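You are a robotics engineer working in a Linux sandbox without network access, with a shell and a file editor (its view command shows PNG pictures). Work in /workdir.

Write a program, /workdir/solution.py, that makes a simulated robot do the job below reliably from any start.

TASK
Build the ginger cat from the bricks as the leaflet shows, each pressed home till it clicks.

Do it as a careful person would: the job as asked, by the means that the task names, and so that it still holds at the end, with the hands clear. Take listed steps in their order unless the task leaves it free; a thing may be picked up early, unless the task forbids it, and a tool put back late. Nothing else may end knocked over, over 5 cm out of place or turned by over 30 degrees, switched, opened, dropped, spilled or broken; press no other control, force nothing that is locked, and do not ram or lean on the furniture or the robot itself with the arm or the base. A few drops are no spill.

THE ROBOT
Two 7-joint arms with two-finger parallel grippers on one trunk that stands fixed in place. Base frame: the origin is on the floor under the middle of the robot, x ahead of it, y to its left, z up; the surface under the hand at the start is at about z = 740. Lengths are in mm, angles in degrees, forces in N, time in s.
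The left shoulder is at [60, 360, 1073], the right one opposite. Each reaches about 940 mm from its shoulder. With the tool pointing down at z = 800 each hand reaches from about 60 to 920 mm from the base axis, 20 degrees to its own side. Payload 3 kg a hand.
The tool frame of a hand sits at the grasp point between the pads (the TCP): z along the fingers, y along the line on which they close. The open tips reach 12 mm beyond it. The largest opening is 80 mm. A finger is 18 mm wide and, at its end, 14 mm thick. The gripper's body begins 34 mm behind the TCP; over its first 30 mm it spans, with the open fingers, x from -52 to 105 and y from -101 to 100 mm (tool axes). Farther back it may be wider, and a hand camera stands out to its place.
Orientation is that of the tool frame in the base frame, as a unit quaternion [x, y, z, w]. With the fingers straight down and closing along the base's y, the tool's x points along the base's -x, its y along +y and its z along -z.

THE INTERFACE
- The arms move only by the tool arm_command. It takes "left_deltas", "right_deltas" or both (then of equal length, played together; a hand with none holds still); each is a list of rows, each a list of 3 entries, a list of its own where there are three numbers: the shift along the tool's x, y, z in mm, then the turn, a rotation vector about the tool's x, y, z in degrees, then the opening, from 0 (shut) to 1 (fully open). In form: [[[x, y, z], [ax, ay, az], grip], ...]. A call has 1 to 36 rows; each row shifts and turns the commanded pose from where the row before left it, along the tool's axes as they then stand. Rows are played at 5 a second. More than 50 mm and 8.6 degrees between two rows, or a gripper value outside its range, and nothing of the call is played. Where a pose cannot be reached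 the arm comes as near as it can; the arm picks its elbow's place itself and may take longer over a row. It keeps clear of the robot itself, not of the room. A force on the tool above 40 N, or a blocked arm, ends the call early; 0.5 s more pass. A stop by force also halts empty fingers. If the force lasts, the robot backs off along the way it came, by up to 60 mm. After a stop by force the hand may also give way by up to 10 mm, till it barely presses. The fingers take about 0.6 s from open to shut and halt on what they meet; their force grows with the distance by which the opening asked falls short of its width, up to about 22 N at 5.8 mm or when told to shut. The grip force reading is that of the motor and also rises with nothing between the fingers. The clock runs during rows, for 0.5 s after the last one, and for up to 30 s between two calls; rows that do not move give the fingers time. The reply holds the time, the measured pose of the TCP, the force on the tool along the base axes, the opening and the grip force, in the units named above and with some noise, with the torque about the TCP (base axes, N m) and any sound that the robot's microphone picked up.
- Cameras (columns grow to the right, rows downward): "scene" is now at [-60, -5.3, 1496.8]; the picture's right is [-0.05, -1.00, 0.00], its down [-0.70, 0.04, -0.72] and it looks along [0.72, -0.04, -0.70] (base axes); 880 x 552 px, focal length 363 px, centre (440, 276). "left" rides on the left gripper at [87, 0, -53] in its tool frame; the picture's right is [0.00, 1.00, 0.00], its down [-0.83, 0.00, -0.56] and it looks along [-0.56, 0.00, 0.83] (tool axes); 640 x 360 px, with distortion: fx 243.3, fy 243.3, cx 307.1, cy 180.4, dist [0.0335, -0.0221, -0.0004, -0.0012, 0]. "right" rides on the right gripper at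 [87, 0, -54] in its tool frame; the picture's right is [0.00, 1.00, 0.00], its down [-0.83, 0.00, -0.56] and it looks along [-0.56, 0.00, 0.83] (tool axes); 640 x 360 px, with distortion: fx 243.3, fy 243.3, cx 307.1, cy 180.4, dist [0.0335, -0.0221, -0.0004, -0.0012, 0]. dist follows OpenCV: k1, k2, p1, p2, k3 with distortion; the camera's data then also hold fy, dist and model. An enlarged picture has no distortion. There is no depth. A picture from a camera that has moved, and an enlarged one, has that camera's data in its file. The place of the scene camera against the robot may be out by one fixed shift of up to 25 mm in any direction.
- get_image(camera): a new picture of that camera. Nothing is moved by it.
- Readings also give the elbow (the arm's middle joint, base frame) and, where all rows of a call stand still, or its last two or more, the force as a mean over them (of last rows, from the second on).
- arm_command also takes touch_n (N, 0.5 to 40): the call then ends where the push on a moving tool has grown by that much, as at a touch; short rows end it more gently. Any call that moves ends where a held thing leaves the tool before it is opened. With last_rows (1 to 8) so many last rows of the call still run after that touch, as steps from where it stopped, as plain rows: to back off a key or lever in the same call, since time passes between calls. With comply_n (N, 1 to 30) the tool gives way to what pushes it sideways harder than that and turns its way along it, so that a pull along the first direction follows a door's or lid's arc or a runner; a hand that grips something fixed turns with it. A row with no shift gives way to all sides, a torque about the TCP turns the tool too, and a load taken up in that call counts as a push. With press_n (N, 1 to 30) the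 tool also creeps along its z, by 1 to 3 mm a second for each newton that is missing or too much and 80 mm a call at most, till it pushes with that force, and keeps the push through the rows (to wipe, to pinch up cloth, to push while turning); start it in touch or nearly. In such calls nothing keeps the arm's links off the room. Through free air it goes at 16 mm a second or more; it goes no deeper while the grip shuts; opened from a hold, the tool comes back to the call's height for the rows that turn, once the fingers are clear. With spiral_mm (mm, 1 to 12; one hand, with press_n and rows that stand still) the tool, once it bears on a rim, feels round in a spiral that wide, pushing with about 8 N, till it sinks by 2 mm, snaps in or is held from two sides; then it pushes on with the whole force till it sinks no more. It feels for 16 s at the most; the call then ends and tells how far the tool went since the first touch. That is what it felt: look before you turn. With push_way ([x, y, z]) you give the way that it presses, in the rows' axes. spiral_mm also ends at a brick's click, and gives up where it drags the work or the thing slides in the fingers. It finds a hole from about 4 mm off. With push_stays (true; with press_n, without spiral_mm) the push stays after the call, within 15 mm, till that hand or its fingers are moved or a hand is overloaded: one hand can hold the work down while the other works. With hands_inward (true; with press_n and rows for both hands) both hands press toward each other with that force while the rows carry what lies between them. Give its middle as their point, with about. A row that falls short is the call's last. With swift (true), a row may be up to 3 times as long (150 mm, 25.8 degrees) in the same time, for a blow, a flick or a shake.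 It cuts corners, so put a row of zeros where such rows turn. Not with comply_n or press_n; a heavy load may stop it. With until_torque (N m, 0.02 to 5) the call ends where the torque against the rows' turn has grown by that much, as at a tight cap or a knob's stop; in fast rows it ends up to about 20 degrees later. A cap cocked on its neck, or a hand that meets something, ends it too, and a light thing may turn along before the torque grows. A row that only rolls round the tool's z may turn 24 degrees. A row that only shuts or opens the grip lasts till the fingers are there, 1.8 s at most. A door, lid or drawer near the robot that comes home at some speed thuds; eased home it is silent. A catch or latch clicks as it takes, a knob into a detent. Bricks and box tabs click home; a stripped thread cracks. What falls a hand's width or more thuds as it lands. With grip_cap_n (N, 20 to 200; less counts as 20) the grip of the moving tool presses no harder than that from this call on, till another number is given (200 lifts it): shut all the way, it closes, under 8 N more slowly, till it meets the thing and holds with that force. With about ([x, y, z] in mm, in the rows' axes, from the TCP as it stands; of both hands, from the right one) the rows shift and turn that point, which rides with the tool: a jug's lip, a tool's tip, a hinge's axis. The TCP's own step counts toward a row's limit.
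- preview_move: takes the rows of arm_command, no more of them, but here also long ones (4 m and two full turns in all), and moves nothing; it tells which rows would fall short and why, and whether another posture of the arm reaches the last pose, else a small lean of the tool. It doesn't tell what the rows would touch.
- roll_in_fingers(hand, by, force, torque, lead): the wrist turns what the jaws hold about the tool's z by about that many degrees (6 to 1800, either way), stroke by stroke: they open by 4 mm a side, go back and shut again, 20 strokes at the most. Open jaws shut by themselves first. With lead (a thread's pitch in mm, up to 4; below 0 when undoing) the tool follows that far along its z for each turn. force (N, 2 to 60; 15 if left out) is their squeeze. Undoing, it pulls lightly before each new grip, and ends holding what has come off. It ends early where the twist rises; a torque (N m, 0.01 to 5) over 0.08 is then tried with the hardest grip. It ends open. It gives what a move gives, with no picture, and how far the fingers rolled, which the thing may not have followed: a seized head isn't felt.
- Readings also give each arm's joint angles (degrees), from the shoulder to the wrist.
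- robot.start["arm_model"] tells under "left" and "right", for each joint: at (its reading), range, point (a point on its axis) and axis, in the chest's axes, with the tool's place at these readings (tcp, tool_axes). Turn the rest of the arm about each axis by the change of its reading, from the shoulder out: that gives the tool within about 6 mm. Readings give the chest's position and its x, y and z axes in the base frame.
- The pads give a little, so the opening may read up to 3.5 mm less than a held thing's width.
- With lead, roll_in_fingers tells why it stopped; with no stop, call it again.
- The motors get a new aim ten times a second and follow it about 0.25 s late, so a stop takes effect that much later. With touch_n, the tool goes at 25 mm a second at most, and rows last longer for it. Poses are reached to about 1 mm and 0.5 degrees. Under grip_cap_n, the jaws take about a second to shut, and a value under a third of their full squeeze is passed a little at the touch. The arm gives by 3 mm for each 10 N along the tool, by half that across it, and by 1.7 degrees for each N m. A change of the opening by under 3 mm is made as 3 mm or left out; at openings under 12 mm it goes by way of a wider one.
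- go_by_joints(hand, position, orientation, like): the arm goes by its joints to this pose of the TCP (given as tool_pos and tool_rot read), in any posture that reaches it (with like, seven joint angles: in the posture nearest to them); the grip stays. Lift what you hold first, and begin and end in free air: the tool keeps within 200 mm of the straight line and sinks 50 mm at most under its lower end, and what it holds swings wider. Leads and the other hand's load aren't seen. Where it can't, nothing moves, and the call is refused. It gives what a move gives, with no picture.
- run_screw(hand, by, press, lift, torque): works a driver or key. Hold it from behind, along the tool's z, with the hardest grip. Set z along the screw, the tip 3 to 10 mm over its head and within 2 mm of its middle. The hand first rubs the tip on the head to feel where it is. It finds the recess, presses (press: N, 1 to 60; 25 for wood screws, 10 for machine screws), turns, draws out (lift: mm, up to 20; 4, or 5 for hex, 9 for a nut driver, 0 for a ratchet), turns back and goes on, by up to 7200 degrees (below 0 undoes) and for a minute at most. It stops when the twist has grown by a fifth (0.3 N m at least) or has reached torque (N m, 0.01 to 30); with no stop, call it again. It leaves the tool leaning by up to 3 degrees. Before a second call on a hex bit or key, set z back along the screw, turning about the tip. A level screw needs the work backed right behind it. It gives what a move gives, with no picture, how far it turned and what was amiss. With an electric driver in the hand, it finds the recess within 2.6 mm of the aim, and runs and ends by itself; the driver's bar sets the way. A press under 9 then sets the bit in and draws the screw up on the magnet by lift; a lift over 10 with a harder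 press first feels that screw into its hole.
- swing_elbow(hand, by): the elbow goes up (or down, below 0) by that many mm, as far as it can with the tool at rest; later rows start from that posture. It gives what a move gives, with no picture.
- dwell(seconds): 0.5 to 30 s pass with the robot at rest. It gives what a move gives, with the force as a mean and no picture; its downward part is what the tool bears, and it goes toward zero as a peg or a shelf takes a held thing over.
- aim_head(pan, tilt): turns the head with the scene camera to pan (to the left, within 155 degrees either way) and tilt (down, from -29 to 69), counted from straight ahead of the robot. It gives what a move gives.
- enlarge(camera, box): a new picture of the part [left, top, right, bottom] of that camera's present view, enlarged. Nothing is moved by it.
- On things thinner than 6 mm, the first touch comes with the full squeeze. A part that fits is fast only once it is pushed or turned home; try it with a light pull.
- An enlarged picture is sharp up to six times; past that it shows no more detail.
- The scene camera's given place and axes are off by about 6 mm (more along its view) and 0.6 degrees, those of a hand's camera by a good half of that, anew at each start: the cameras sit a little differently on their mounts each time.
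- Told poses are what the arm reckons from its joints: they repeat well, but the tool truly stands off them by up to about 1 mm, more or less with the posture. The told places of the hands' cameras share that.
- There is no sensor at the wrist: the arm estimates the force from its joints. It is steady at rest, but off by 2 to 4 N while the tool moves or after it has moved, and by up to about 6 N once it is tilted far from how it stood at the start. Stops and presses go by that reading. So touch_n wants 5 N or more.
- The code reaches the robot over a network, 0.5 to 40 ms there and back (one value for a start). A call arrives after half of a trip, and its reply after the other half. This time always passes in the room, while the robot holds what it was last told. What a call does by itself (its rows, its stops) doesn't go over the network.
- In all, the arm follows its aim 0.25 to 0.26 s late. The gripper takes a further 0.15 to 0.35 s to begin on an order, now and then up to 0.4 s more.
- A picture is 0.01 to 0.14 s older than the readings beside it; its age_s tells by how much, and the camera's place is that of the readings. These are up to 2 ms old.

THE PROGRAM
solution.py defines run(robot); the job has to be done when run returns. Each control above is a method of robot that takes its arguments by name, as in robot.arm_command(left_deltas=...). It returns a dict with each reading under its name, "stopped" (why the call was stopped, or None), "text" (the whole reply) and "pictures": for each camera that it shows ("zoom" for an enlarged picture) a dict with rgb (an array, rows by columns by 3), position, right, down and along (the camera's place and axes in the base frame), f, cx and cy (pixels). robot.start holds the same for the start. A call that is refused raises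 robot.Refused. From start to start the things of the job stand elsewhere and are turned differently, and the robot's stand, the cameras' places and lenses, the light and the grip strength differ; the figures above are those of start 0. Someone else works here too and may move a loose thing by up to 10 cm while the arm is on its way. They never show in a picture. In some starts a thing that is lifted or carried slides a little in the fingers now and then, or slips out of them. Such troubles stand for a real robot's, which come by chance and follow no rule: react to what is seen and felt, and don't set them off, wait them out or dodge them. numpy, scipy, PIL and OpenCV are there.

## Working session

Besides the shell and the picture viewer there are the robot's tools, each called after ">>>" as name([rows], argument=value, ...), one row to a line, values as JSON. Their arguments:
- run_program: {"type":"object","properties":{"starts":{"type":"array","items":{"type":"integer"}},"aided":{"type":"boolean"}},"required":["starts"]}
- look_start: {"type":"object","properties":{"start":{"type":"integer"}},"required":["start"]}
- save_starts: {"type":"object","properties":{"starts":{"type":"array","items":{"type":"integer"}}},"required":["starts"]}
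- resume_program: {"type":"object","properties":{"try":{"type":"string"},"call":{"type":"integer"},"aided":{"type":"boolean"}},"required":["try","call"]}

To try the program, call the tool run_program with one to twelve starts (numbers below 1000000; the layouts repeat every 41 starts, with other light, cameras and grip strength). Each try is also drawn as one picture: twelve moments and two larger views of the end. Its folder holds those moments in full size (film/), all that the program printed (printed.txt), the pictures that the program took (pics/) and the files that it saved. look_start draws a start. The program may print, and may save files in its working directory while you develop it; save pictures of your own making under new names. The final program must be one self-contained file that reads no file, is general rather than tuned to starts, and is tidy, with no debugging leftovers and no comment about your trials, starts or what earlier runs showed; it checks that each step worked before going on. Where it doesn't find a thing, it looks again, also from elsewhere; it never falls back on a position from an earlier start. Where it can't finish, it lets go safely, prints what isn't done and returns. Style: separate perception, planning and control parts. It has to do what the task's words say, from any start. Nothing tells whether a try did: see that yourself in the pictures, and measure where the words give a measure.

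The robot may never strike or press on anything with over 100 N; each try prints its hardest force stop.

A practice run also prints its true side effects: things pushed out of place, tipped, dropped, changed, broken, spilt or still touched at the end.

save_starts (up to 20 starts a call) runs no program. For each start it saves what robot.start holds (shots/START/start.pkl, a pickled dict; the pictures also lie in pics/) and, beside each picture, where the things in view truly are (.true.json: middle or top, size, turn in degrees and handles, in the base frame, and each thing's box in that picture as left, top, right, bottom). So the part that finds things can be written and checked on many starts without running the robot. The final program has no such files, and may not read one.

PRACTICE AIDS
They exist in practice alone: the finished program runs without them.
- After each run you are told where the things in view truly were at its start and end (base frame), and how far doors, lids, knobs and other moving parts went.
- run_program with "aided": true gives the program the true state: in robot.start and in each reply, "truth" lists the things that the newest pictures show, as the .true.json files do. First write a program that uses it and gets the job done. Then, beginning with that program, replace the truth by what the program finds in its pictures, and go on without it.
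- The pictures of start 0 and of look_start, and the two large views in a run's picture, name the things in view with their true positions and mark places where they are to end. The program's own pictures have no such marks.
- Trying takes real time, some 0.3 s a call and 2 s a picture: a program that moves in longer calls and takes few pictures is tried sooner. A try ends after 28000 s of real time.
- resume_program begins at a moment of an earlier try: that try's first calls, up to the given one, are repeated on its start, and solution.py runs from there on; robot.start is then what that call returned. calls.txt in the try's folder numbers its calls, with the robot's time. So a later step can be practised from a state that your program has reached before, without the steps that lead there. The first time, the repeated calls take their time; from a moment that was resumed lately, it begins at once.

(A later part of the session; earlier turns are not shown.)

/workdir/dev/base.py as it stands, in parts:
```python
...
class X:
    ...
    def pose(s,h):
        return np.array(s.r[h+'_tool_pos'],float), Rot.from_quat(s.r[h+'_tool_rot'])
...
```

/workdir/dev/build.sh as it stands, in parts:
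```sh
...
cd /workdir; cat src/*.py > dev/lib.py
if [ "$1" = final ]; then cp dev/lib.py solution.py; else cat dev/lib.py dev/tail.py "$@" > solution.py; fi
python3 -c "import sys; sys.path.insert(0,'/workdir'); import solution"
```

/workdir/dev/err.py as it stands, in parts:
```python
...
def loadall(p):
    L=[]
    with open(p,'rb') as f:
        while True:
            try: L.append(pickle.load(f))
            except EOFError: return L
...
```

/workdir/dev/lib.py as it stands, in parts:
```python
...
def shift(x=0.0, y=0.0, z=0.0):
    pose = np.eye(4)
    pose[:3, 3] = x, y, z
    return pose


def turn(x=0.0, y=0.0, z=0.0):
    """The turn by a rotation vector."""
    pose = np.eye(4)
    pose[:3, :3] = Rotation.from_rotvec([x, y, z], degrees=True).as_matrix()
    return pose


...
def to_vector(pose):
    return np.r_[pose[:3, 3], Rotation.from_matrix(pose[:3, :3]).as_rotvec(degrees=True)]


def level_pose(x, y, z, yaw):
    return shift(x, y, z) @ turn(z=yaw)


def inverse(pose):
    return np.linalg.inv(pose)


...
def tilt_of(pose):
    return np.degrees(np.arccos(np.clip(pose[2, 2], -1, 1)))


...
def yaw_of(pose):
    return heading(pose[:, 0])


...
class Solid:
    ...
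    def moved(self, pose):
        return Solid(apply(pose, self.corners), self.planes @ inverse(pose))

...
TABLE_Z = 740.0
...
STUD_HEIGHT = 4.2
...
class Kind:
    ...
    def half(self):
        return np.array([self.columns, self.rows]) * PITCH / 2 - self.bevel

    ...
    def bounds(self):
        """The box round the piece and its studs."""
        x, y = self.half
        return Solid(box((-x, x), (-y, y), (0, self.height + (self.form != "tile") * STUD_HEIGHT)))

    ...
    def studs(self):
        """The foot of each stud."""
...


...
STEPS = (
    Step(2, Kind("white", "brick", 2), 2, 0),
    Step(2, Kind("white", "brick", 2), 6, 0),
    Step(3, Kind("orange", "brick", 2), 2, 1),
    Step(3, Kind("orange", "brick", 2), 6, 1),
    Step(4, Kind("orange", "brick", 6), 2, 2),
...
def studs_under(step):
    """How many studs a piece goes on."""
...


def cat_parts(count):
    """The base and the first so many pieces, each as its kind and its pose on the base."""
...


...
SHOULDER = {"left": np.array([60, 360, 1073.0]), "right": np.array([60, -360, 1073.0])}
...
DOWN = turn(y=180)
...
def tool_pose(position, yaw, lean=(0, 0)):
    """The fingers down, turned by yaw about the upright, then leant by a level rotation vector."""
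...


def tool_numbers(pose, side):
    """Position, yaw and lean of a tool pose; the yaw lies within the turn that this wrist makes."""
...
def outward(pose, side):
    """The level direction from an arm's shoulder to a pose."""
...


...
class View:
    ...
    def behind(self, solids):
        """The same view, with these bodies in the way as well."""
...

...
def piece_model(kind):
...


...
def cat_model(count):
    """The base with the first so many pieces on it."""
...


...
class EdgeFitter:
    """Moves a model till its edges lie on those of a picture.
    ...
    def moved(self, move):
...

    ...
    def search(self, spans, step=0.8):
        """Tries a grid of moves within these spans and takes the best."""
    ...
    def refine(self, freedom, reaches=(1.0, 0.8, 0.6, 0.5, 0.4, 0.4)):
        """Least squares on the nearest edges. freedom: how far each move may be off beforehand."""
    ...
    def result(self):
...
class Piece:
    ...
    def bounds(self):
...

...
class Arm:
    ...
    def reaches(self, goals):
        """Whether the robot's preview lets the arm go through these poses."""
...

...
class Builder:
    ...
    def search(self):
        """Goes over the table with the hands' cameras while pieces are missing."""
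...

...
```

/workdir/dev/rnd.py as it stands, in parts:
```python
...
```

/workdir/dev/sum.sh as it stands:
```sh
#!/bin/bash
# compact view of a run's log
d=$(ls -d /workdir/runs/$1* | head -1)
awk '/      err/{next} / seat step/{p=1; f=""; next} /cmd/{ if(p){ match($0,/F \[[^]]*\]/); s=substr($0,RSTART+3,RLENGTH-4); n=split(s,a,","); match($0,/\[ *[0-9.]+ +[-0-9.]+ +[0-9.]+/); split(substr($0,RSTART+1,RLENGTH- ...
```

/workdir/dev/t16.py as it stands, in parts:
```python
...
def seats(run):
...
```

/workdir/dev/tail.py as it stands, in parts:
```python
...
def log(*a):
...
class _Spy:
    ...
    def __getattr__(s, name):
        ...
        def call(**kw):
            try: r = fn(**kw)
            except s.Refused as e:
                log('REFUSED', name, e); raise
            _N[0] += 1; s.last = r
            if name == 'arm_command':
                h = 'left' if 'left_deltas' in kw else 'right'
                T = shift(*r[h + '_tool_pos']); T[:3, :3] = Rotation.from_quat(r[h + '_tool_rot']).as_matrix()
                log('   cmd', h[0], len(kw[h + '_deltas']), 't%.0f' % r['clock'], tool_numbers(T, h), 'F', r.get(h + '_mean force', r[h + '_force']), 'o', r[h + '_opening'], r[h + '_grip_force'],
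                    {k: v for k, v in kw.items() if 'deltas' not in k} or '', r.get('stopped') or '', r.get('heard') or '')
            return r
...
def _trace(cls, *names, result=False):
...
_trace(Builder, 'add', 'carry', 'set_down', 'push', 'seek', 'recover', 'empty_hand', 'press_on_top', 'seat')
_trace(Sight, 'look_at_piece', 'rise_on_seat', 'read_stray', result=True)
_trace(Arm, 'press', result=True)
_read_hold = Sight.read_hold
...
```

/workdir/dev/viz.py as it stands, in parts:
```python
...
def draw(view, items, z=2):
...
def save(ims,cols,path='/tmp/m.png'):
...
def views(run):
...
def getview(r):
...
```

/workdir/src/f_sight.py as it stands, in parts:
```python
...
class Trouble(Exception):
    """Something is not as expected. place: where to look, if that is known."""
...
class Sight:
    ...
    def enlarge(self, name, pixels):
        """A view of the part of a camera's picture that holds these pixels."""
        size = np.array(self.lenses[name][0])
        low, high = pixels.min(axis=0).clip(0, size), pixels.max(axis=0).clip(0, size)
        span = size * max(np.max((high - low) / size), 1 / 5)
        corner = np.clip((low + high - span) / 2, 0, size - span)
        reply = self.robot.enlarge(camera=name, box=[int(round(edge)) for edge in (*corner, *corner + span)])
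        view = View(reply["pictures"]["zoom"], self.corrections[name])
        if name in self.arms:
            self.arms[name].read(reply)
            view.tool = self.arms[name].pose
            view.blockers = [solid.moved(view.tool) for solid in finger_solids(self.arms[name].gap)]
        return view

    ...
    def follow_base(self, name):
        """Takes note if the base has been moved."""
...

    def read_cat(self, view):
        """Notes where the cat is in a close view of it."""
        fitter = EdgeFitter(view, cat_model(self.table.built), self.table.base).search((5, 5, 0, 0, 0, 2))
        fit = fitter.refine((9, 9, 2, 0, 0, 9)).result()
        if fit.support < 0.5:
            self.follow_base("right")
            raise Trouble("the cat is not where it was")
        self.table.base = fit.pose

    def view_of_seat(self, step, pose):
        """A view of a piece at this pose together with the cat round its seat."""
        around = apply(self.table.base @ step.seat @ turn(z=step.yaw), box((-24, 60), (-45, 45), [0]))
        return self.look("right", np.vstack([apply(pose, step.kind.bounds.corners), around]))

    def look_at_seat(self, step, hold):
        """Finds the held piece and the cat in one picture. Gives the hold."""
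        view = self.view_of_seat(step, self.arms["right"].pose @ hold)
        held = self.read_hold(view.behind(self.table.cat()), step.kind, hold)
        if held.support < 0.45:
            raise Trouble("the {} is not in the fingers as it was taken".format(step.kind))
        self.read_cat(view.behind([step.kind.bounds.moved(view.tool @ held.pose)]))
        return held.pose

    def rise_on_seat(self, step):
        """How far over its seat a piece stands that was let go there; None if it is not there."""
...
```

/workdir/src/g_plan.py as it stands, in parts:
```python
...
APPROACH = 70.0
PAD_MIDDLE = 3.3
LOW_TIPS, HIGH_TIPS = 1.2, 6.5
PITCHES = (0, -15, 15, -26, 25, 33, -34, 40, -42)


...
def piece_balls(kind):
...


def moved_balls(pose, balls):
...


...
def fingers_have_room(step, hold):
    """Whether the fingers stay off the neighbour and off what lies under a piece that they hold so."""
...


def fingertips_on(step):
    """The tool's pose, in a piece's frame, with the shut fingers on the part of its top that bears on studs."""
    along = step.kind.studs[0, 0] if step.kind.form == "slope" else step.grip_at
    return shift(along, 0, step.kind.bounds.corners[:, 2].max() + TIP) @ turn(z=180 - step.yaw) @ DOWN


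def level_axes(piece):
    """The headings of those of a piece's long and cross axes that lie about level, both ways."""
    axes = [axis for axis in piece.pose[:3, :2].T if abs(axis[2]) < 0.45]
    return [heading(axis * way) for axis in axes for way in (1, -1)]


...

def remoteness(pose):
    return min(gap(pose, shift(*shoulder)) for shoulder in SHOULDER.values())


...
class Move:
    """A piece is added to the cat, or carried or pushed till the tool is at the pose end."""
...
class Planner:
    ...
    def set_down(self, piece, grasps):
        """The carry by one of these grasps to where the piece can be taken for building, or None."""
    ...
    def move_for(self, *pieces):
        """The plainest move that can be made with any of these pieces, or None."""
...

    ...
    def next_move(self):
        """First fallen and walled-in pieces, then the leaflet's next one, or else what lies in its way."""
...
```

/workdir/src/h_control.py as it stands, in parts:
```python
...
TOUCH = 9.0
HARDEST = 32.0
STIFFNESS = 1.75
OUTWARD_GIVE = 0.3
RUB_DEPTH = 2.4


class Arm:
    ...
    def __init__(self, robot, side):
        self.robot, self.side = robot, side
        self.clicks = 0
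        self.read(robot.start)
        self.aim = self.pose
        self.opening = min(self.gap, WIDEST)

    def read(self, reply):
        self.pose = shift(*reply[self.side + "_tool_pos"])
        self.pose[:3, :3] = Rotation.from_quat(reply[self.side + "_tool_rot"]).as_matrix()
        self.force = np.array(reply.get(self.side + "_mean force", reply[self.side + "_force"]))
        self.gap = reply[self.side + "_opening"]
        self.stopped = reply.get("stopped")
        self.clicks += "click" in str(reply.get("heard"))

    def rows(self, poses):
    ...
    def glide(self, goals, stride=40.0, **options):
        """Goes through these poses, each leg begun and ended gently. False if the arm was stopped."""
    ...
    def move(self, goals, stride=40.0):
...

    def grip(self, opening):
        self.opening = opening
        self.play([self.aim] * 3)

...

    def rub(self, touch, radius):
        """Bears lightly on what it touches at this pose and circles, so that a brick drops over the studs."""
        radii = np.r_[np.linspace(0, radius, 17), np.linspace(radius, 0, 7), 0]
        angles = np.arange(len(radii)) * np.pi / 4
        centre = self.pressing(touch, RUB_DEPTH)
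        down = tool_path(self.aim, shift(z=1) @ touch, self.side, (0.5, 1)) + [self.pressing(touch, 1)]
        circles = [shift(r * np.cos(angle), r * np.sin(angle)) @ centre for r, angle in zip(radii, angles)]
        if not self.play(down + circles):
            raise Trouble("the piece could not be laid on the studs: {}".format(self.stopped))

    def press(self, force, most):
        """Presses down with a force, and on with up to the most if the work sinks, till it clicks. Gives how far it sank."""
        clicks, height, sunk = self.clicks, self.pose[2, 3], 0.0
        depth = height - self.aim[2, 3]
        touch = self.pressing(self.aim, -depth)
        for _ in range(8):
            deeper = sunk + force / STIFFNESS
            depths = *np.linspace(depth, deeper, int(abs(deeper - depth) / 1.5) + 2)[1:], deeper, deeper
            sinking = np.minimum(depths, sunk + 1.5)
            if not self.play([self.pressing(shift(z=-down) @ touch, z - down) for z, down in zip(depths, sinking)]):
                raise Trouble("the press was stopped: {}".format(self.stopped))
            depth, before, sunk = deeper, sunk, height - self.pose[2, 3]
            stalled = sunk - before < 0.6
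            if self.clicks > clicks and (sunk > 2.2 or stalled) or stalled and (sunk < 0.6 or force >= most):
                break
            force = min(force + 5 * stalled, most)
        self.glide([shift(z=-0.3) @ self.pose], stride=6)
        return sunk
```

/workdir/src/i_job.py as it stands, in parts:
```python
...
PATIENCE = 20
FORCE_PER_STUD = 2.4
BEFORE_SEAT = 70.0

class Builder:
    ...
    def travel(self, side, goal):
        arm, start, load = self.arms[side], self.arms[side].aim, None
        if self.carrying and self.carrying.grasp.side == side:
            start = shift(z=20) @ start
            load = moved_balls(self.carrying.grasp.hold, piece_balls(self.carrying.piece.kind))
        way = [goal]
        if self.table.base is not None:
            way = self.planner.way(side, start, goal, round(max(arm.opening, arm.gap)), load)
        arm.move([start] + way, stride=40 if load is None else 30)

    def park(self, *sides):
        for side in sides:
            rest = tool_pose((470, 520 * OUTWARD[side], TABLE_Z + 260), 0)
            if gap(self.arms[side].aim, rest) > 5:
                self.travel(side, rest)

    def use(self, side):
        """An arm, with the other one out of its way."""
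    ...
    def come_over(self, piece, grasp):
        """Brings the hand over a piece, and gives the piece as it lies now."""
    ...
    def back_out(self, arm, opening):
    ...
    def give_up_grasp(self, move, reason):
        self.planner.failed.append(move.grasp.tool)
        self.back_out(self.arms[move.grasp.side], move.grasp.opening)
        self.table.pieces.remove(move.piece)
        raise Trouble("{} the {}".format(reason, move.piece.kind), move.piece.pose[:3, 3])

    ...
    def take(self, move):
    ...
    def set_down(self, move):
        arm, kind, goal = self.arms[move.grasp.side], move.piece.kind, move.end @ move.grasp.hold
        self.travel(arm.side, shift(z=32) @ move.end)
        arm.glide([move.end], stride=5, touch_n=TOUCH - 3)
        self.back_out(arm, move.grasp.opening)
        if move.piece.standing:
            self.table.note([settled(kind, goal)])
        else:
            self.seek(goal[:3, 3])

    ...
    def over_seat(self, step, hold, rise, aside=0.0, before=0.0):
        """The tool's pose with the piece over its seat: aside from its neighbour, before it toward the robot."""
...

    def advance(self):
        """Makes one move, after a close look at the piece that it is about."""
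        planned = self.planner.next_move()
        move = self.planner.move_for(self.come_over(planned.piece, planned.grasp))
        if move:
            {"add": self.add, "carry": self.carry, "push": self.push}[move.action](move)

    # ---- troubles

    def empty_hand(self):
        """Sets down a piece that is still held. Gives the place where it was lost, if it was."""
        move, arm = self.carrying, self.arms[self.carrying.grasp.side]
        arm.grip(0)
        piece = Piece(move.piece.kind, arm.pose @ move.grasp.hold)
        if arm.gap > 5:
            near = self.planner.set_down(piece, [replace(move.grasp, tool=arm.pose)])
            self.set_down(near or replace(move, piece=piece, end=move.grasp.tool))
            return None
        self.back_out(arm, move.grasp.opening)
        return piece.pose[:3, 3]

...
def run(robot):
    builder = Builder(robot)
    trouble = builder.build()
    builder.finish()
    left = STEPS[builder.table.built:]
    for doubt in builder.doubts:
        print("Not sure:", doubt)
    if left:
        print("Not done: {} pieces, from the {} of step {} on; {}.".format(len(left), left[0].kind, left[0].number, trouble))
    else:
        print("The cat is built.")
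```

```bash
cd /workdir; python3 - <<'E'
import sys,re,glob
sys.path.insert(0,'dev')
from err import *
np.set_printoptions(precision=2)
for run in ('018_start1','018_start2','018_start3','018_start41'):
    d='runs/'+run; V=loadall(d+'/views.pkl'); S={s['n'] for s in loadall(d+'/seats.pkl')}
    cmds={}
    for l in open(d+'/log.txt'):
        m=re.match(r'\[(\d+)\]\s+cmd r (\d+) t\d+ \[([^]]*)\] F \[([^]]*)\](.*)',l)
        if m: cmds[int(m[1])]=np.array(m[3].split(),float)
    D=np.array([tool_numbers(v['tool'],'right')-cmds[v['n']-1] for v in V if v['n'] in S and v['n']-1 in cmds])
    print(run,len(D),D.mean(0),D.std(0),np.abs(D-D.mean(0)).max(0), sum('click' in l for l in open(d+'/log.txt') if 'cmd' in l))
E
grep -h " cmd " runs/01[78]*/log.txt | grep -o "[a-z, ]*$" | sort | uniq -c
```

```text
018_start1 41 [ 0.53 -0.37  0.20 -0.06  0.03  0.04] [ 0.13  0.15  0.14  0.05  0.05  0.04] [ 0.35  0.32  0.28  0.11  0.11  0.10] 20
018_start2 70 [ 0.50  0.63  0.09 -0.01 -0.04 -0.09] [ 0.16  0.17  0.16  0.05  0.05  0.04] [ 0.37  0.45  0.38  0.13  0.10  0.13] 18
018_start3 45 [-0.28 -0.46  0.11 -0.00  0.02 -0.00] [ 0.19  0.15  0.16  0.04  0.04  0.04] [ 0.55  0.36  0.40  0.10  0.08  0.09] 20
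018_start41 51 [ 0.92 -0.01 -0.11 -0.07 -0.12  0.00] [ 0.15  0.12  0.16  0.06  0.05  0.05] [ 0.34  0.29  0.51  0.16  0.10  0.11] 20
    189   
   1476    
     78    click
      1    pop
      2  the commanded pose is now the measured one 
      1 s line, as far along as the tool got 
```

```bash
cd /workdir; python3 - <<'E'
p='src/f_sight.py'; s=open(p).read()
s=s.replace("""            self.arms[name].read(reply)
            view.tool = self.arms[name].pose
""","""            view.tool = self.arms[name].pose
""")
open(p,'w').write(s)

p='src/h_control.py'; s=open(p).read()
s=s.replace("""RUB_DEPTH = 2.4
""","""RUB_DEPTH = 2.4
RUB_RADIUS = 1.6
""")
s=s.replace("""        self.clicks = 0
        self.read(robot.start)
        self.aim = self.pose
""","""        self.clicks = self.pops = 0
        self.read(robot.start)
        self.aim, self.plain_joints = self.pose, self.joints
""")
s=s.replace("""        self.stopped = reply.get("stopped")
        self.clicks += "click" in str(reply.get("heard"))
""","""        self.joints = list(reply[self.side + "_joint angles"])
        self.stopped = reply.get("stopped")
        self.clicks += "click" in str(reply.get("heard"))
        self.pops += "pop" in str(reply.get("heard"))
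""")
s=s.replace("""    def grip(self, opening):""","""    def untwist(self):
        \"\"\"Brings the arm back to its plain posture if its upper arm or forearm has rolled over.\"\"\"
        if max(abs(self.joints[2]), abs(self.joints[4])) > 70:
            quaternion = Rotation.from_matrix(self.aim[:3, :3]).as_quat()
            self.read(self.robot.go_by_joints(hand=self.side, position=self.aim[:3, 3].tolist(),
                                              orientation=quaternion.tolist(), like=self.plain_joints))
            self.aim = self.pose

    def grip(self, opening):""")
s=s.replace("def rub(self, touch, radius):","def rub(self, touch):")
s=s.replace("radii = np.r_[np.linspace(0, radius, 17), np.linspace(radius, 0, 7), 0]","radii = RUB_RADIUS * np.r_[np.linspace(0, 1, 17), np.linspace(1, 0, 7), 0]")
s=s.replace("""Presses down with a force, and on with up to the most if the work sinks, till it clicks. Gives how far it sank.""",
"""Presses down, and harder up to the most if the work sinks, till it clicks. Gives how far it sank.""")
open(p,'w').write(s)

p='src/g_plan.py'; s=open(p).read()
s=s.replace("""def level_axes(piece):""","""def press_forces(step):
    \"\"\"The force that presses a piece home, and the most that is tried. The narrow ones stand on overhangs.\"\"\"
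    force = FORCE_PER_STUD * studs_under(step) + 4
    return force, force + 2 if step.kind.columns == 1 else min(force + 12, HARDEST)


def level_axes(piece):""")
s=s.replace("""PAD_MIDDLE = 3.3
""","""PAD_MIDDLE = 3.3
FORCE_PER_STUD = 2.4
HARDEST = 30.0
""")
open(p,'w').write(s)
p='src/h_control.py'; s=open(p).read()
s=s.replace("HARDEST = 32.0\n","")
open(p,'w').write(s)

p='src/i_job.py'; s=open(p).read()
s=s.replace("FORCE_PER_STUD = 2.4\n","")
old=s[s.index("    def look_at_seat(self"):s.index("    def advance(self")]
new='''    def checked(self, step, hold):
        """The hold, if the fingers can still set the piece on its seat."""
        if abs(2 * step.kind.half[1] - 0.5 - self.arms["right"].gap) > 3 or not fingers_have_room(step, hold):
            raise Trouble("the {} has slid too far in the fingers".format(step.kind))
        return hold

    def come_to_seat(self, step, hold):
        rise = max(12, 40 - step.seat[2, 3])
        self.travel("right", self.over_seat(step, hold, rise, 3, BEFORE_SEAT))
        hold = self.checked(step, self.sight.look_at_seat(step, hold))
        self.arms["right"].move([self.over_seat(step, hold, up, 3) for up in (rise, 12)], stride=14)
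        return self.checked(step, self.sight.look_at_seat(step, hold))

    def seat(self, step, hold):
        """Works the held piece on to its studs. True if it clicked there."""
        arm, (force, most) = self.arms["right"], press_forces(step)
        for attempt in range(6):
            clicks = arm.clicks
            arm.rub(self.over_seat(step, hold, STUD_HEIGHT))
            sunk = arm.press(min(force + 3 * attempt, most), most)
            clicked = arm.clicks > clicks
            if clicked and sunk > 1.5:
                return True
            try:
                hold = self.sight.look_at_seat(step, hold)
            except Trouble:
                if clicked or sunk > 1.5:
                    return clicked
                raise
            rise = self.over_seat(step, hold, 0)[2, 3]
            rise = arm.pose[2, 3] - rise
            if rise < 2:
                return clicked
            hold = self.checked(step, touched_hold(hold, rise))
            arm.move([shift(z=2.5) @ arm.aim, self.over_seat(step, hold, STUD_HEIGHT + 2.5)], stride=4)
        arm.move([self.over_seat(step, hold, 12, 2)], stride=4)
        raise Trouble("the {} does not go on its studs".format(step.kind))

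    def press_on_top(self, step):
        """Presses a piece that is on its studs with the shut fingers. True if it clicked."""
        arm, clicks = self.arms["right"], self.arms["right"].clicks
        top, (_, most) = self.table.base @ step.seat @ fingertips_on(step), press_forces(step)
        arm.opening = 0
        arm.move([shift(z=up) @ top for up in (30, 6)], stride=10)
        arm.glide([top], stride=2, touch_n=5)
        arm.press(most, most)
        arm.opening = 44
        arm.move([shift(z=30) @ top], stride=10)
        return arm.clicks > clicks

    def check_home(self, step, clicked):
        """Looks at a piece that was let go on its studs, and presses it again if it is not home."""
        if clicked and self.sight.rise_on_seat(step) < 1.8:
            return
        clicked = self.press_on_top(step) or clicked
        if not clicked or self.sight.rise_on_seat(step) > 1.8:
            self.doubts.append("the {} of step {} may not be home".format(step.kind, step.number))

    def add(self, move):
        step, arm = STEPS[self.table.built], self.arms["right"]
        self.take(move)
        clicked = self.seat(step, self.come_to_seat(step, move.grasp.hold))
        self.table.built += 1
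        self.carrying = None
        arm.grip(move.grasp.width + 12)
        arm.glide([shift(z=45) @ arm.aim], stride=15)
        self.check_home(step, clicked)

'''
s=s.replace(old,new)
s=s.replace("""            rise = self.over_seat(step, hold, 0)[2, 3]
            rise = arm.pose[2, 3] - rise
""","""            rise = arm.pose[2, 3] - self.over_seat(step, hold, 0)[2, 3]
""")
s=s.replace("""                self.travel(side, rest)
""","""                self.travel(side, rest)
                self.arms[side].untwist()
""")
open(p,'w').write(s)
E
grep -n "rise_on_seat" -A10 src/f_sight.py | tail -12; grep -h "rise_on_seat" runs/018*/log.txt | awk '{print $NF}' | cut -c1-5 | tr '\n' ' '
```

```text
204:    def rise_on_seat(self, step):
205-        """How far over its seat a piece stands that was let go there; None if it is not there."""
206-        seat = self.table.base @ step.seat
207-        view = self.view_of_seat(step, seat)
208-        self.read_cat(view.behind([step.kind.bounds.moved(seat)]))
209-        seat = self.table.base @ step.seat
210-        fitter = EdgeFitter(view.behind(self.table.cat()), piece_model(step.kind), shift(z=1.6) @ seat)
211-        fit = fitter.search((0, 0, 3.2, 0, 0, 0)).refine((0.05, 0.05, 9, 0.2, 0.2, 0.1)).result()
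212-        return fit.pose[2, 3] - seat[2, 3] if fit.support > 0.5 else None
0.123 0.092 0.037 -0.00 0.173 0.017 -0.17 0.261 0.076 -0.26 -0.00 0.116 None -0.07 0.003 -0.57 -0.17 -0.21 0.847 None 0.035 0.089 0.038 0.098 0.242 0.471 0.264 -0.28 0.492 0.071 0.251 -0.01 None -0.00 -0.09 None None 4.932 0.098 0.033 -0.04 0.024 0.125 -0.09 0.006 0.189 0.052 0.386 -0.05 -0.15 -0.10 -0.01 -0.00 -0.21 -0.01 -0.21 0.328 None 0.083 0.115 0.123 0.170 0.327 0.307 0.316 0.214 0.305 0.366 0.251 -0.04 0.262 -0.20 0.728 0.462 -0.31 0.285 None None 
```

```bash
cd /workdir; cat dev/viz.py | head -60; grep -n "rise_on_seat -> None" runs/018*/log.txt
```

```text
import cv2, numpy as np, pickle
from lib import *
np.set_printoptions(precision=2, suppress=True, linewidth=200)
def draw(view, items, z=2):
    im=cv2.resize(view.rgb.astype(np.uint8),None,fx=z,fy=z,interpolation=cv2.INTER_CUBIC)
    for model,pose,*label in items:
        F=EdgeFitter(view,model,pose)
        for u in view.project(apply(pose,model.points[F.index])):
            cv2.circle(im,tuple(np.round(((u+0.5)*z-0.5)*16).astype(int)),12,(0,255,255),-1,cv2.LINE_AA,4)
        if label:
            u=view.project(pose[:3,3])*z; cv2.putText(im,label[0],(int(u[0])-40,int(u[1])+30),0,0.45,(0,0,255),1,cv2.LINE_AA)
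    return im
def save(ims,cols,path='/tmp/m.png'):
    h=max(i.shape[0] for i in ims); w=max(i.shape[1] for i in ims)
    W=np.zeros((h*((len(ims)+cols-1)//cols),w*cols,3),np.uint8)
    for k,i in enumerate(ims): W[k//cols*h:k//cols*h+i.shape[0],k%cols*w:k%cols*w+i.shape[1]]=i
    cv2.imwrite(path,W[...,::-1])
def load(i): return pickle.load(open(f'/workdir/data/{i}.pkl','rb'))
import json
from PIL import Image
def loadpic(stem):
    p=json.load(open(stem+'.json')); p['rgb']=np.array(Image.open(stem+'.png').convert('RGB')); return p
def tool_pose(r,h):
    P=shift(*r[h+'_tool_pos']); P[:3,:3]=Rotation.from_quat(r[h+'_tool_rot']).as_matrix(); return P
def wire(im,view,solids,z=2,col=(255,0,255)):
    for s in solids:
        for a,b,_,_ in s.edges():
            u=((view.project(np.array([a,b]))+0.5)*z-0.5).clip(-5000,5000)
            cv2.line(im,tuple(np.round(u[0]).astype(int)),tuple(np.round(u[1]).astype(int)),col,1,cv2.LINE_AA)
    return im

def cat_corners(pose,count): return [k.bounds.moved(pose@s).corners for k,s in cat_parts(count)]
import glob
def views(run):
    d=glob.glob(f'/workdir/runs/{run}*')[0]; recs=[]
    with open(d+'/views.pkl','rb') as f:
        while True:
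            try: recs.append(pickle.load(f))
            except EOFError: break
    files=sorted(glob.glob(d+'/pics/*zoom.png'),key=lambda p:int(p.split('/')[-1].split('_')[0]))
    out={}
    for r,f in zip(recs,files):
        r['stem']=f[:-4]; out[r['n']]=r
    return out
def getview(r):
    v=View(loadpic(r['stem']),r['corr']); v.tool=r['tool']
    if v.tool is not None: v.blockers=[s.moved(v.tool) for s in finger_solids(r['gap'])]
    return v
runs/018_start1/log.txt:629:[296]   rise_on_seat -> None
runs/018_start1/log.txt:953:[447]   rise_on_seat -> None
runs/018_start2/log.txt:759:[355]   rise_on_seat -> None
runs/018_start2/log.txt:1046:[495]   rise_on_seat -> None
runs/018_start2/log.txt:1102:[521]   rise_on_seat -> None
runs/018_start3/log.txt:951:[447]   rise_on_seat -> None
runs/018_start41/log.txt:949:[444]   rise_on_seat -> None
runs/018_start41/log.txt:1027:[480]   rise_on_seat -> None
```

```bash
cd /workdir; cat > dev/t18.py <<'E'
import sys; sys.path.insert(0,'/workdir/dev')
from viz import *
ims=[]
for run,n in (('018_start1',296),('018_start1',447),('018_start2',355),('018_start2',495),('018_start2',521),('018_start41',444)):
    r=views(run)[n]; v=getview(r); st=STEPS[r['built']]
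    f=EdgeFitter(v.behind([st.kind.bounds.moved(r['base']@st.seat)]),cat_model(r['built']),r['base']).search((5,5,0,0,0,2)).refine((9,9,2,0,0,9)).result()
    seat=f.pose@st.seat
    cat=[k.bounds.moved(f.pose@s) for k,s in cat_parts(r['built'])]
    g=EdgeFitter(v.behind(cat),piece_model(st.kind),shift(z=1.6)@seat).search((0,0,3.2,0,0,0)).refine((0.05,0.05,9,0.2,0.2,0.1)).result()
    print(run,n,r['built'],f.support,g.support,g.shown,g.pose[2,3]-seat[2,3])
    ims.append(draw(v,[(cat_model(r['built']+1),f.pose)],1))
save(ims,2)
E
OMP_NUM_THREADS=1 python3 dev/t18.py
```

```text
018_start1 296 12 0.8026829882292341 0.30762066339048666 0.907103825136612 0.06630073082305898
018_start1 447 19 0.7590328481056928 0.32884656020536085 1.0 -1.4218144873012761
018_start2 355 12 0.7425235680230601 0.33672704095797323 0.907103825136612 0.09705892209740341
018_start2 495 15 0.7972802487780399 0.46532544091135875 1.0 -1.8987183659246512
018_start2 521 16 0.6806795022177451 0.48380069764268213 1.0 0.18260972762425354
018_start41 444 18 0.727143732281953 0.42080232294530706 0.8802816901408451 0.9025673449374381
```

View /tmp/m.png

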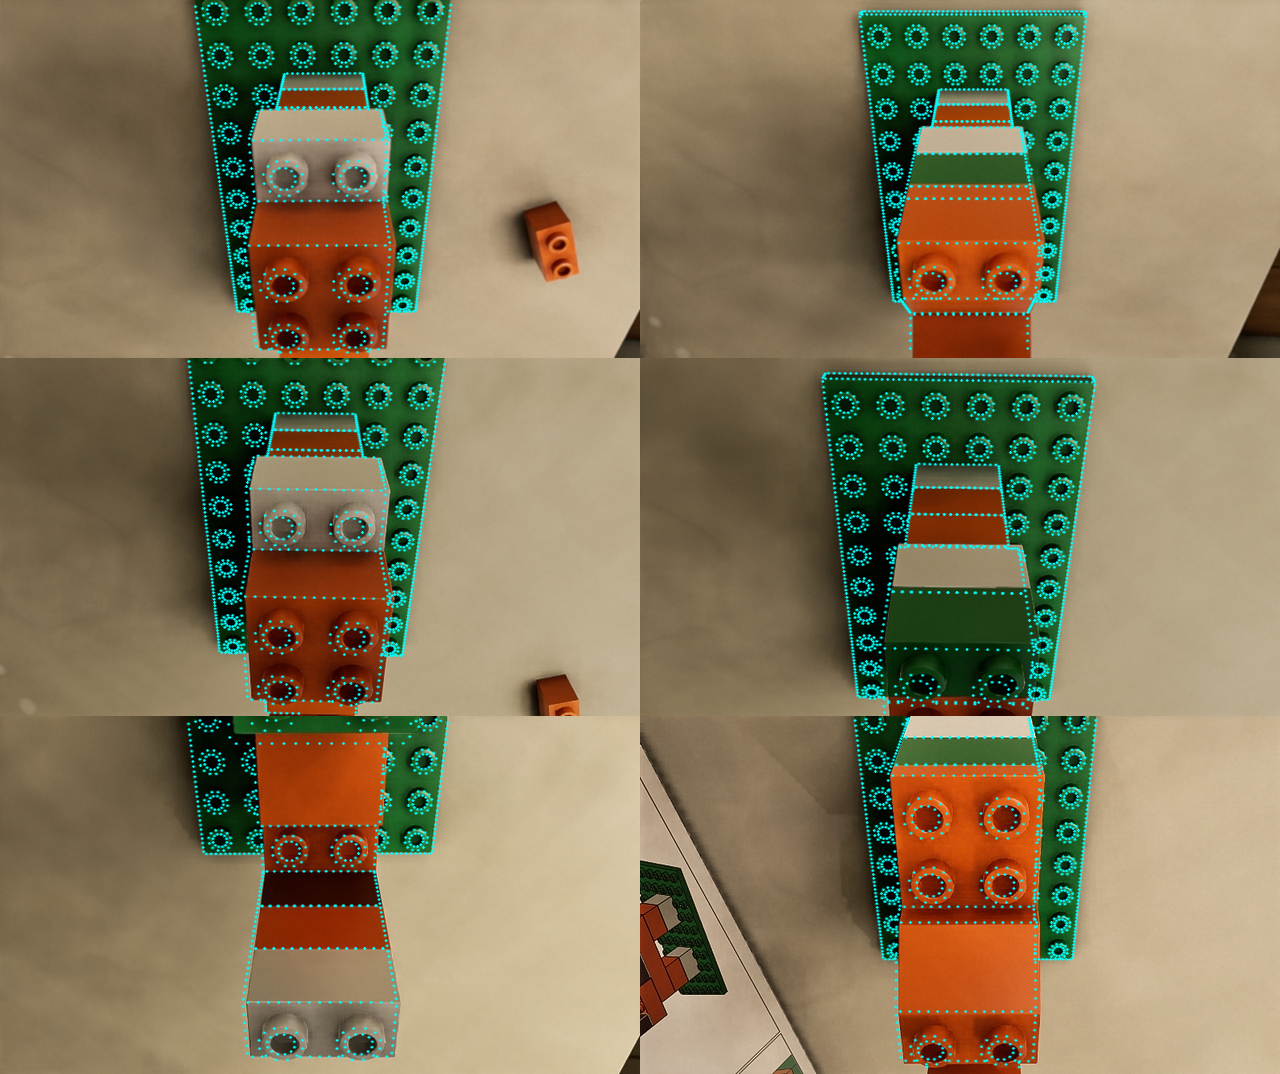

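```bash
cd /workdir; cat > dev/t19.py <<'E'
import sys,re; sys.path.insert(0,'/workdir/dev')
from viz import *
np.set_printoptions(precision=1,suppress=True,linewidth=200,sign=' ',floatmode='fixed')
def near(f,point,reach):
    f.index=f.index[np.linalg.norm(f.model.points[f.index]-point,axis=1)<reach]; return f
R={}
for run in sys.argv[1:]:
    V=views(run); d=glob.glob(f'/workdir/runs/{run}*')[0]
    for l in open(d+'/log.txt'):
        m=re.match(r'\[(\d+)\]\s+rise_on_seat',l)
        if not m: continue
        r=V[int(m[1])]; v=getview(r); k=r['built']; st=STEPS[k]
        vb=v.behind([st.kind.bounds.moved(r['base']@st.seat)])
        A=EdgeFitter(vb,cat_model(k),r['base']).search((5,5,0,0,0,2)).refine((9,9,2,0,0,9)).pose
        B=EdgeFitter(vb,cat_model(k),A).refine((9,9,2,1,1,9)).pose
        C=near(EdgeFitter(vb,cat_model(k),A),st.seat[:3,3],50).refine((2,2,0.1,0,0,0.1)).pose
        D=near(EdgeFitter(vb,cat_model(k),B),st.seat[:3,3],50).refine((2,2,0.1,0,0,0.1)).pose
        out=[]
        cat=[q.bounds.moved(A@s) for q,s in cat_parts(k)]
        for P in (A,B,C,D):
            g=EdgeFitter(v.behind(cat),piece_model(st.kind),P@st.seat).search((1.6,1.6,0,0,0,0)).refine((3,3,0.01,0.01,0.01,0.5)).result()
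            out.append(to_vector(inverse(P@st.seat@turn(z=st.yaw))@g.pose@turn(z=st.yaw))[:2])
        print(run,k,*out,'tilt',to_vector(inverse(A)@B)[2:5],'%.2f'%g.support)
        R.setdefault(k>=10,[]).append(out)
np.set_printoptions(precision=2)
for k,x in R.items(): print(k,np.sqrt((np.array(x)**2).mean(0)).ravel(), np.median(np.abs(x),axis=0).ravel())
E
OMP_NUM_THREADS=1 python3 dev/t19.py 018_start1 018_start2 018_start3 018_start41 | awk '$2>=8 || $1!~/018/'
```

```text
018_start1 8 [ 0.1 -0.3] [-0.1 -0.4] [ 0.0 -0.4] [-0.1 -0.4] tilt [-0.1 -0.1  0.1] 0.84
018_start1 9 [ 0.2 -0.1] [ 0.1  0.0] [ 0.0  0.2] [ 0.1  0.0] tilt [ 0.4  0.2  0.1] 0.89
018_start1 10 [ 0.1 -0.9] [ 0.2 -1.0] [-0.4 -0.9] [-0.4 -0.9] tilt [ 0.0 -0.1 -0.0] 0.81
018_start1 11 [-0.1 -0.3] [ 0.0  0.0] [-0.0 -0.1] [ 0.0 -0.0] tilt [ 0.2  0.3  0.1] 0.83
018_start1 12 [ 0.0 -1.2] [-0.2 -0.5] [-0.1 -0.6] [-0.2 -0.5] tilt [-0.0  0.3  0.1] 0.84
018_start1 13 [ 0.1 -0.3] [ 0.1  0.0] [ 0.1 -0.2] [ 0.1 -0.1] tilt [ 0.0  0.2  0.0] 0.78
018_start1 14 [ 0.0 -0.6] [ 0.2 -0.0] [ 0.0 -0.2] [ 0.3  0.1] tilt [ 0.7  0.3  0.1] 0.86
018_start1 15 [ 0.6 -0.9] [ 0.3 -0.6] [ 0.3 -0.6] [ 0.3 -0.6] tilt [-0.0  0.1  0.1] 0.77
018_start1 16 [ 0.1 -0.4] [ 0.1  0.0] [ 0.1 -0.1] [ 0.1  0.0] tilt [-0.0  0.2  0.1] 0.76
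018_start1 17 [ 0.2 -0.7] [ 0.2 -0.4] [ 0.2 -0.5] [ 0.2 -0.4] tilt [ 0.1  0.2  0.1] 0.87
018_start1 18 [-0.6 -0.9] [-0.2  0.1] [-0.6 -0.3] [-0.2  0.1] tilt [ 0.8  0.3  0.0] 0.77
018_start1 19 [ 0.7 -1.1] [ 0.4 -0.5] [ 0.5 -0.7] [ 0.4 -0.5] tilt [ 0.2  0.2  0.1] 0.75
018_start2 8 [-0.2 -0.5] [-0.1 -0.2] [-0.1 -0.2] [-0.1 -0.2] tilt [ 0.0  0.2 -0.1] 0.84
018_start2 9 [ 0.0 -0.2] [ 0.0  0.0] [ 0.1 -0.0] [ 0.1  0.0] tilt [-0.3  0.3 -0.1] 0.91
018_start2 10 [-0.2 -0.7] [-0.2  0.0] [-0.5 -0.5] [-0.6 -0.0] tilt [-0.3  0.4 -0.0] 0.84
018_start2 11 [ 0.1 -0.5] [ 0.1 -0.0] [ 0.1 -0.1] [ 0.1 -0.0] tilt [ 0.2  0.3 -0.1] 0.82
018_start2 12 [ 0.0 -1.2] [-0.3 -0.3] [ 0.1 -1.1] [-0.2 -0.0] tilt [-0.4  0.4 -0.0] 0.82
018_start2 13 [ 0.1 -0.7] [ 0.1 -0.0] [ 0.1 -0.2] [ 0.1 -0.0] tilt [ 0.0  0.4 -0.0] 0.81
018_start2 14 [ 0.1 -0.3] [-0.1  0.0] [ 0.0 -0.1] [-0.1  0.1] tilt [-0.3  0.4 -0.1] 0.87
018_start2 15 [ 1.6 -0.9] [ 0.3 -0.4] [ 1.0 -0.6] [ 0.2 -0.4] tilt [-0.7  0.4  0.4] 0.78
018_start2 16 [-0.1 -0.7] [-0.0  0.1] [-0.1 -0.0] [-0.0  0.1] tilt [-0.2  0.4 -0.1] 0.80
018_start2 17 [ 0.7  1.3] [ 0.9  2.2] [ 0.8  0.5] [ 0.9  2.2] tilt [-0.1  0.4 -0.1] 0.27
018_start3 8 [ 0.2 -0.3] [ 0.2 -0.3] [ 0.2 -0.3] [ 0.2 -0.3] tilt [-0.0 -0.0 -0.0] 0.82
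018_start3 9 [ 0.1 -0.0] [ 0.1  0.1] [ 0.0  0.1] [ 0.1  0.1] tilt [ 0.4  0.2  0.1] 0.89
018_start3 10 [ 0.1 -0.4] [ 0.3 -0.7] [-0.4 -0.4] [-0.3 -0.5] tilt [ 0.0 -0.2 -0.1] 0.83
018_start3 11 [ 0.1 -0.2] [ 0.3 -0.1] [ 0.2 -0.1] [ 0.3 -0.1] tilt [ 0.3  0.1  0.0] 0.78
018_start3 12 [ 0.3 -0.6] [-0.0 -0.3] [ 0.0 -0.3] [-0.1 -0.2] tilt [-0.0  0.2  0.1] 0.83
018_start3 13 [-0.0 -0.3] [ 0.0  0.0] [ 0.0 -0.2] [ 0.1  0.0] tilt [ 0.4  0.3  0.0] 0.79
018_start3 14 [ 0.0 -0.4] [ 0.1 -0.2] [ 0.0 -0.2] [ 0.1 -0.2] tilt [ 0.1  0.1 -0.0] 0.85
018_start3 15 [ 0.3 -0.9] [ 0.1 -0.6] [ 0.2 -0.6] [ 0.1 -0.6] tilt [ 0.1  0.1  0.1] 0.77
018_start3 16 [ 0.0  0.2] [ 0.2  0.3] [ 0.1  0.2] [ 0.2  0.3] tilt [-0.2  0.0 -0.1] 0.70
018_start3 17 [ 0.4 -0.2] [ 0.3 -0.3] [ 0.3 -0.3] [ 0.3 -0.3] tilt [-0.1 -0.0  0.1] 0.84
018_start3 18 [-0.3 -0.2] [-0.2  0.1] [-0.3 -0.1] [-0.2  0.1] tilt [ 0.3  0.2  0.1] 0.74
018_start3 19 [ 0.9 -1.2] [ 0.5 -0.5] [ 0.6 -0.6] [ 0.5 -0.5] tilt [ 0.1  0.3  0.1] 0.69
018_start41 8 [-0.3 -0.3] [ 0.2 -0.1] [ 0.0  0.0] [ 0.2 -0.0] tilt [ 0.2  0.1 -0.2] 0.84
018_start41 9 [-0.2 -0.1] [ 0.1  0.0] [ 0.1  0.2] [ 0.1  0.0] tilt [ 0.4  0.2 -0.1] 0.91
018_start41 10 [-0.2 -0.3] [ 0.2 -0.2] [-0.6 -0.2] [-0.3 -0.1] tilt [ 0.2  0.1 -0.2] 0.80
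018_start41 11 [ 0.1 -0.1] [ 0.2 -0.0] [ 0.2 -0.1] [ 0.2 -0.0] tilt [ 0.3  0.1 -0.1] 0.83
018_start41 12 [-0.1 -0.6] [ 0.0 -0.3] [-0.3 -0.3] [-0.2 -0.1] tilt [ 0.0  0.2 -0.0] 0.80
018_start41 13 [ 0.2 -0.3] [ 0.2  0.0] [ 0.2 -0.2] [ 0.3  0.0] tilt [ 0.0  0.3 -0.1] 0.84
018_start41 14 [-0.6 -0.3] [ 0.0  0.1] [-0.3 -0.2] [ 0.0  0.1] tilt [ 0.9  0.2 -0.1] 0.82
018_start41 15 [-0.3 -0.3] [-0.0  0.0] [-0.1 -0.1] [-0.0  0.0] tilt [ 0.2  0.2 -0.1] 0.77
018_start41 16 [ 0.3 -0.3] [ 0.2 -0.2] [ 0.3 -0.3] [ 0.2 -0.2] tilt [-0.9  0.2 -0.2] 0.74
018_start41 17 [-0.2 -0.3] [ 0.2 -0.2] [-0.1 -0.3] [ 0.2 -0.2] tilt [ 0.2  0.0 -0.2] 0.83
018_start41 18 [-0.7 -1.1] [-0.2 -0.1] [-0.7 -0.6] [-0.2  0.1] tilt [ 1.1  0.3 -0.1] 0.79
018_start41 19 [ 0.8 -1.0] [ 0.1 -0.2] [ 0.7 -0.6] [ 0.0 -0.2] tilt [ 0.1  0.2  0.1] 0.65
False [ 0.16  0.27  0.15  0.21  0.17  0.24  0.19  0.23] [ 0.11  0.14  0.09  0.12  0.08  0.12  0.09  0.09]
True [ 0.45  0.69  0.24  0.48  0.38  0.42  0.28  0.46] [ 0.15  0.55  0.17  0.17  0.22  0.26  0.22  0.13]
```

```bash
cd /workdir; python3 - <<'E'
p='src/f_sight.py'; s=open(p).read()
old=s[s.index("    def read_cat(self"):s.index("    def view_of_seat")]
new='''    def read_cat(self, view):
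        """Notes where the cat is in a close view of it. A slight lean takes up the camera's error at its top."""
        level = level_pose(*self.table.base[:3, 3], yaw_of(self.table.base))
        fitter = EdgeFitter(view, cat_model(self.table.built), level).search((5, 5, 0, 0, 0, 2))
        fit = fitter.refine((9, 9, 2, 0, 0, 9)).refine((9, 9, 2, 1, 1, 9)).result()
        if fit.support < 0.5:
            self.follow_base("right")
            raise Trouble("the cat is not where it was")
        self.table.base = fit.pose

'''
s=s.replace(old,new)
old=s[s.index("    def rise_on_seat(self"):]
new='''    def stands_proud(self, step):
        """Whether the piece that was added last is seen to stand over its seat."""
        table = self.table
        view = self.view_of_seat(step, table.base @ step.seat)
        self.read_cat(view.behind(table.cat()[-1:]))
        seat = table.base @ step.seat
        fitter = EdgeFitter(view.behind(table.cat()[:-1]), piece_model(step.kind), shift(z=1.6) @ seat)
        fit = fitter.search((0, 0.8, 3.2, 0, 0, 0)).refine((0.05, 0.5, 9, 0.2, 0.2, 0.1)).result()
        return fit.support > 0.5 and fit.pose[2, 3] - seat[2, 3] > 1.8
'''
s=s.replace(old,new)
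open(p,'w').write(s)
p='src/i_job.py'; s=open(p).read()
s=s.replace("if clicked and self.sight.rise_on_seat(step) < 1.8:","if clicked and not self.sight.stands_proud(step):")
s=s.replace("if not clicked or self.sight.rise_on_seat(step) > 1.8:","if not clicked or self.sight.stands_proud(step):")
s=s.replace("""        arm.move([start] + way, stride=40 if load is None else 30)
""","""        if max(tilt_of(pose @ DOWN) for pose in (start, goal)) > 5 and not arm.reaches([start] + way):
            raise Trouble("the {} arm cannot get there from here".format(side))
        arm.move([start] + way, stride=40 if load is None else 30)
""")
open(p,'w').write(s)
p='src/g_plan.py'; s=open(p).read()
s=s.replace("""def fingertips_on(step):""",'''def touched_hold(hold, rise):
    """A seen hold, moved along the camera's ray so that it agrees with the piece resting on the studs."""
    error = np.clip(STUD_HEIGHT - 0.25 - rise, -1, 1)
    return shift(0.9 * error, 0, -error) @ hold


def fingertips_on(step):''')
open(p,'w').write(s)
E
sed -n '/def travel/,/def use/p' src/i_job.py
```

```text
    def travel(self, side, goal):
        arm, start, load = self.arms[side], self.arms[side].aim, None
        if self.carrying and self.carrying.grasp.side == side:
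            start = shift(z=20) @ start
            load = moved_balls(self.carrying.grasp.hold, piece_balls(self.carrying.piece.kind))
        way = [goal]
        if self.table.base is not None:
            way = self.planner.way(side, start, goal, round(max(arm.opening, arm.gap)), load)
        if max(tilt_of(pose @ DOWN) for pose in (start, goal)) > 5 and not arm.reaches([start] + way):
            raise Trouble("the {} arm cannot get there from here".format(side))
        arm.move([start] + way, stride=40 if load is None else 30)

    def park(self, *sides):
        for side in sides:
            rest = tool_pose((470, 520 * OUTWARD[side], TABLE_Z + 260), 0)
            if gap(self.arms[side].aim, rest) > 5:
                self.travel(side, rest)
                self.arms[side].untwist()

    def use(self, side):
```

```bash
cd /workdir; python3 - <<'E'
p='src/i_job.py'; s=open(p).read()
old=s[s.index("    def travel(self"):s.index("    def park(self")]
new='''    def way_to(self, side, goal):
        arm, start, load = self.arms[side], self.arms[side].aim, None
        if self.table.base is None:
            return [goal]
        if self.carrying and self.carrying.grasp.side == side:
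            start = shift(z=20) @ start
            load = moved_balls(self.carrying.grasp.hold, piece_balls(self.carrying.piece.kind))
        return [start] + self.planner.way(side, start, goal, round(max(arm.opening, arm.gap)), load)

    def travel(self, side, goal):
        """Goes to a pose over what is in between; if the wrist cannot lean on that way, by an upright pose."""
        arm, stride = self.arms[side], 30 if self.carrying else 40
        way = self.way_to(side, goal)
        if tilt_of(goal @ DOWN) > 5 and not arm.reaches(way):
            arm.move(self.way_to(side, upright_before(goal, side)), stride)
            way = self.way_to(side, goal)
        arm.move(way, stride)

'''
s=s.replace(old,new)
s=s.replace("""        self.planner.failed.append(move.grasp.tool)
        self.back_out""","""        self.back_out""")
old=s[s.index("        planned = self.planner.next_move()"):s.index("    # ---- troubles")]
new='''        move = self.planner.next_move()
        try:
            move = self.planner.move_for(self.come_over(move.piece, move.grasp))
            if move:
                {"add": self.add, "carry": self.carry, "push": self.push}[move.action](move)
        except Trouble:
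            self.planner.failed.append(move.grasp.tool)
            raise

'''
s=s.replace(old,new)
old=s[s.index("        if arm.gap > 5:"):s.index("        self.back_out(arm, move.grasp.opening)\n        return piece.pose")]
new='''        if arm.gap > 5:
            self.carrying = back = Move("put back", piece, move.grasp, move.grasp.tool)
            grasps = [] if move.action == back.action else [replace(move.grasp, tool=arm.pose)]
            self.set_down(self.planner.set_down(piece, grasps) or back)
            return None
'''
s=s.replace(old,new)
s=s.replace("""    for doubt in builder.doubts:
""","""    if builder.arms["right"].clicks - builder.arms["right"].pops < builder.table.built:
        builder.doubts.append("not every joint was heard to click and to stay so")
    for doubt in builder.doubts:
""")
open(p,'w').write(s)
p='src/g_plan.py'; s=open(p).read()
s=s.replace("""def remoteness(pose):""",'''def upright_before(tool, side):
    """An easy pose over the table, from which the hand can lean into this one."""
    place = SHOULDER[side][:2] + 620 * outward(tool, side)
    return tool_pose((*place, TABLE_Z + 190), tool_numbers(tool, side)[3])


def remoteness(pose):''')
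open(p,'w').write(s)
p='dev/tail.py'; s=open(p).read()
s=s.replace("'rise_on_seat'","'stands_proud'").replace("_trace(Arm, 'press', result=True)","_trace(Arm, 'press', 'reaches', result=True)")
s=s.replace("r.get('heard') or '')","r.get('heard') or '', 'J', [round(x) for x in r[h + '_joint angles']])")
open(p,'w').write(s)
E
sed -i 's/s\/ +\/ \/g/s\/ +\/ \/g; s\/ J \\[.*\/\//' dev/sum.sh; cat dev/sum.sh | tail -1 | tail -c 120; grep -n "Planner\|Sight\|Builder" dev/sim.py dev/rnd.py | head; dev/build.sh
```

```text
  forces" f; p=0}} /CHECK|camera|^    </{next} {print}' $d/log.txt | sed -E 's/ +/ /g; s/ J \[.*//' | cut -c1-${2:-190}
dev/sim.py:7:    P=Planner(t); P.mark_out_ground(); out=[]; total=0; worst=0
```

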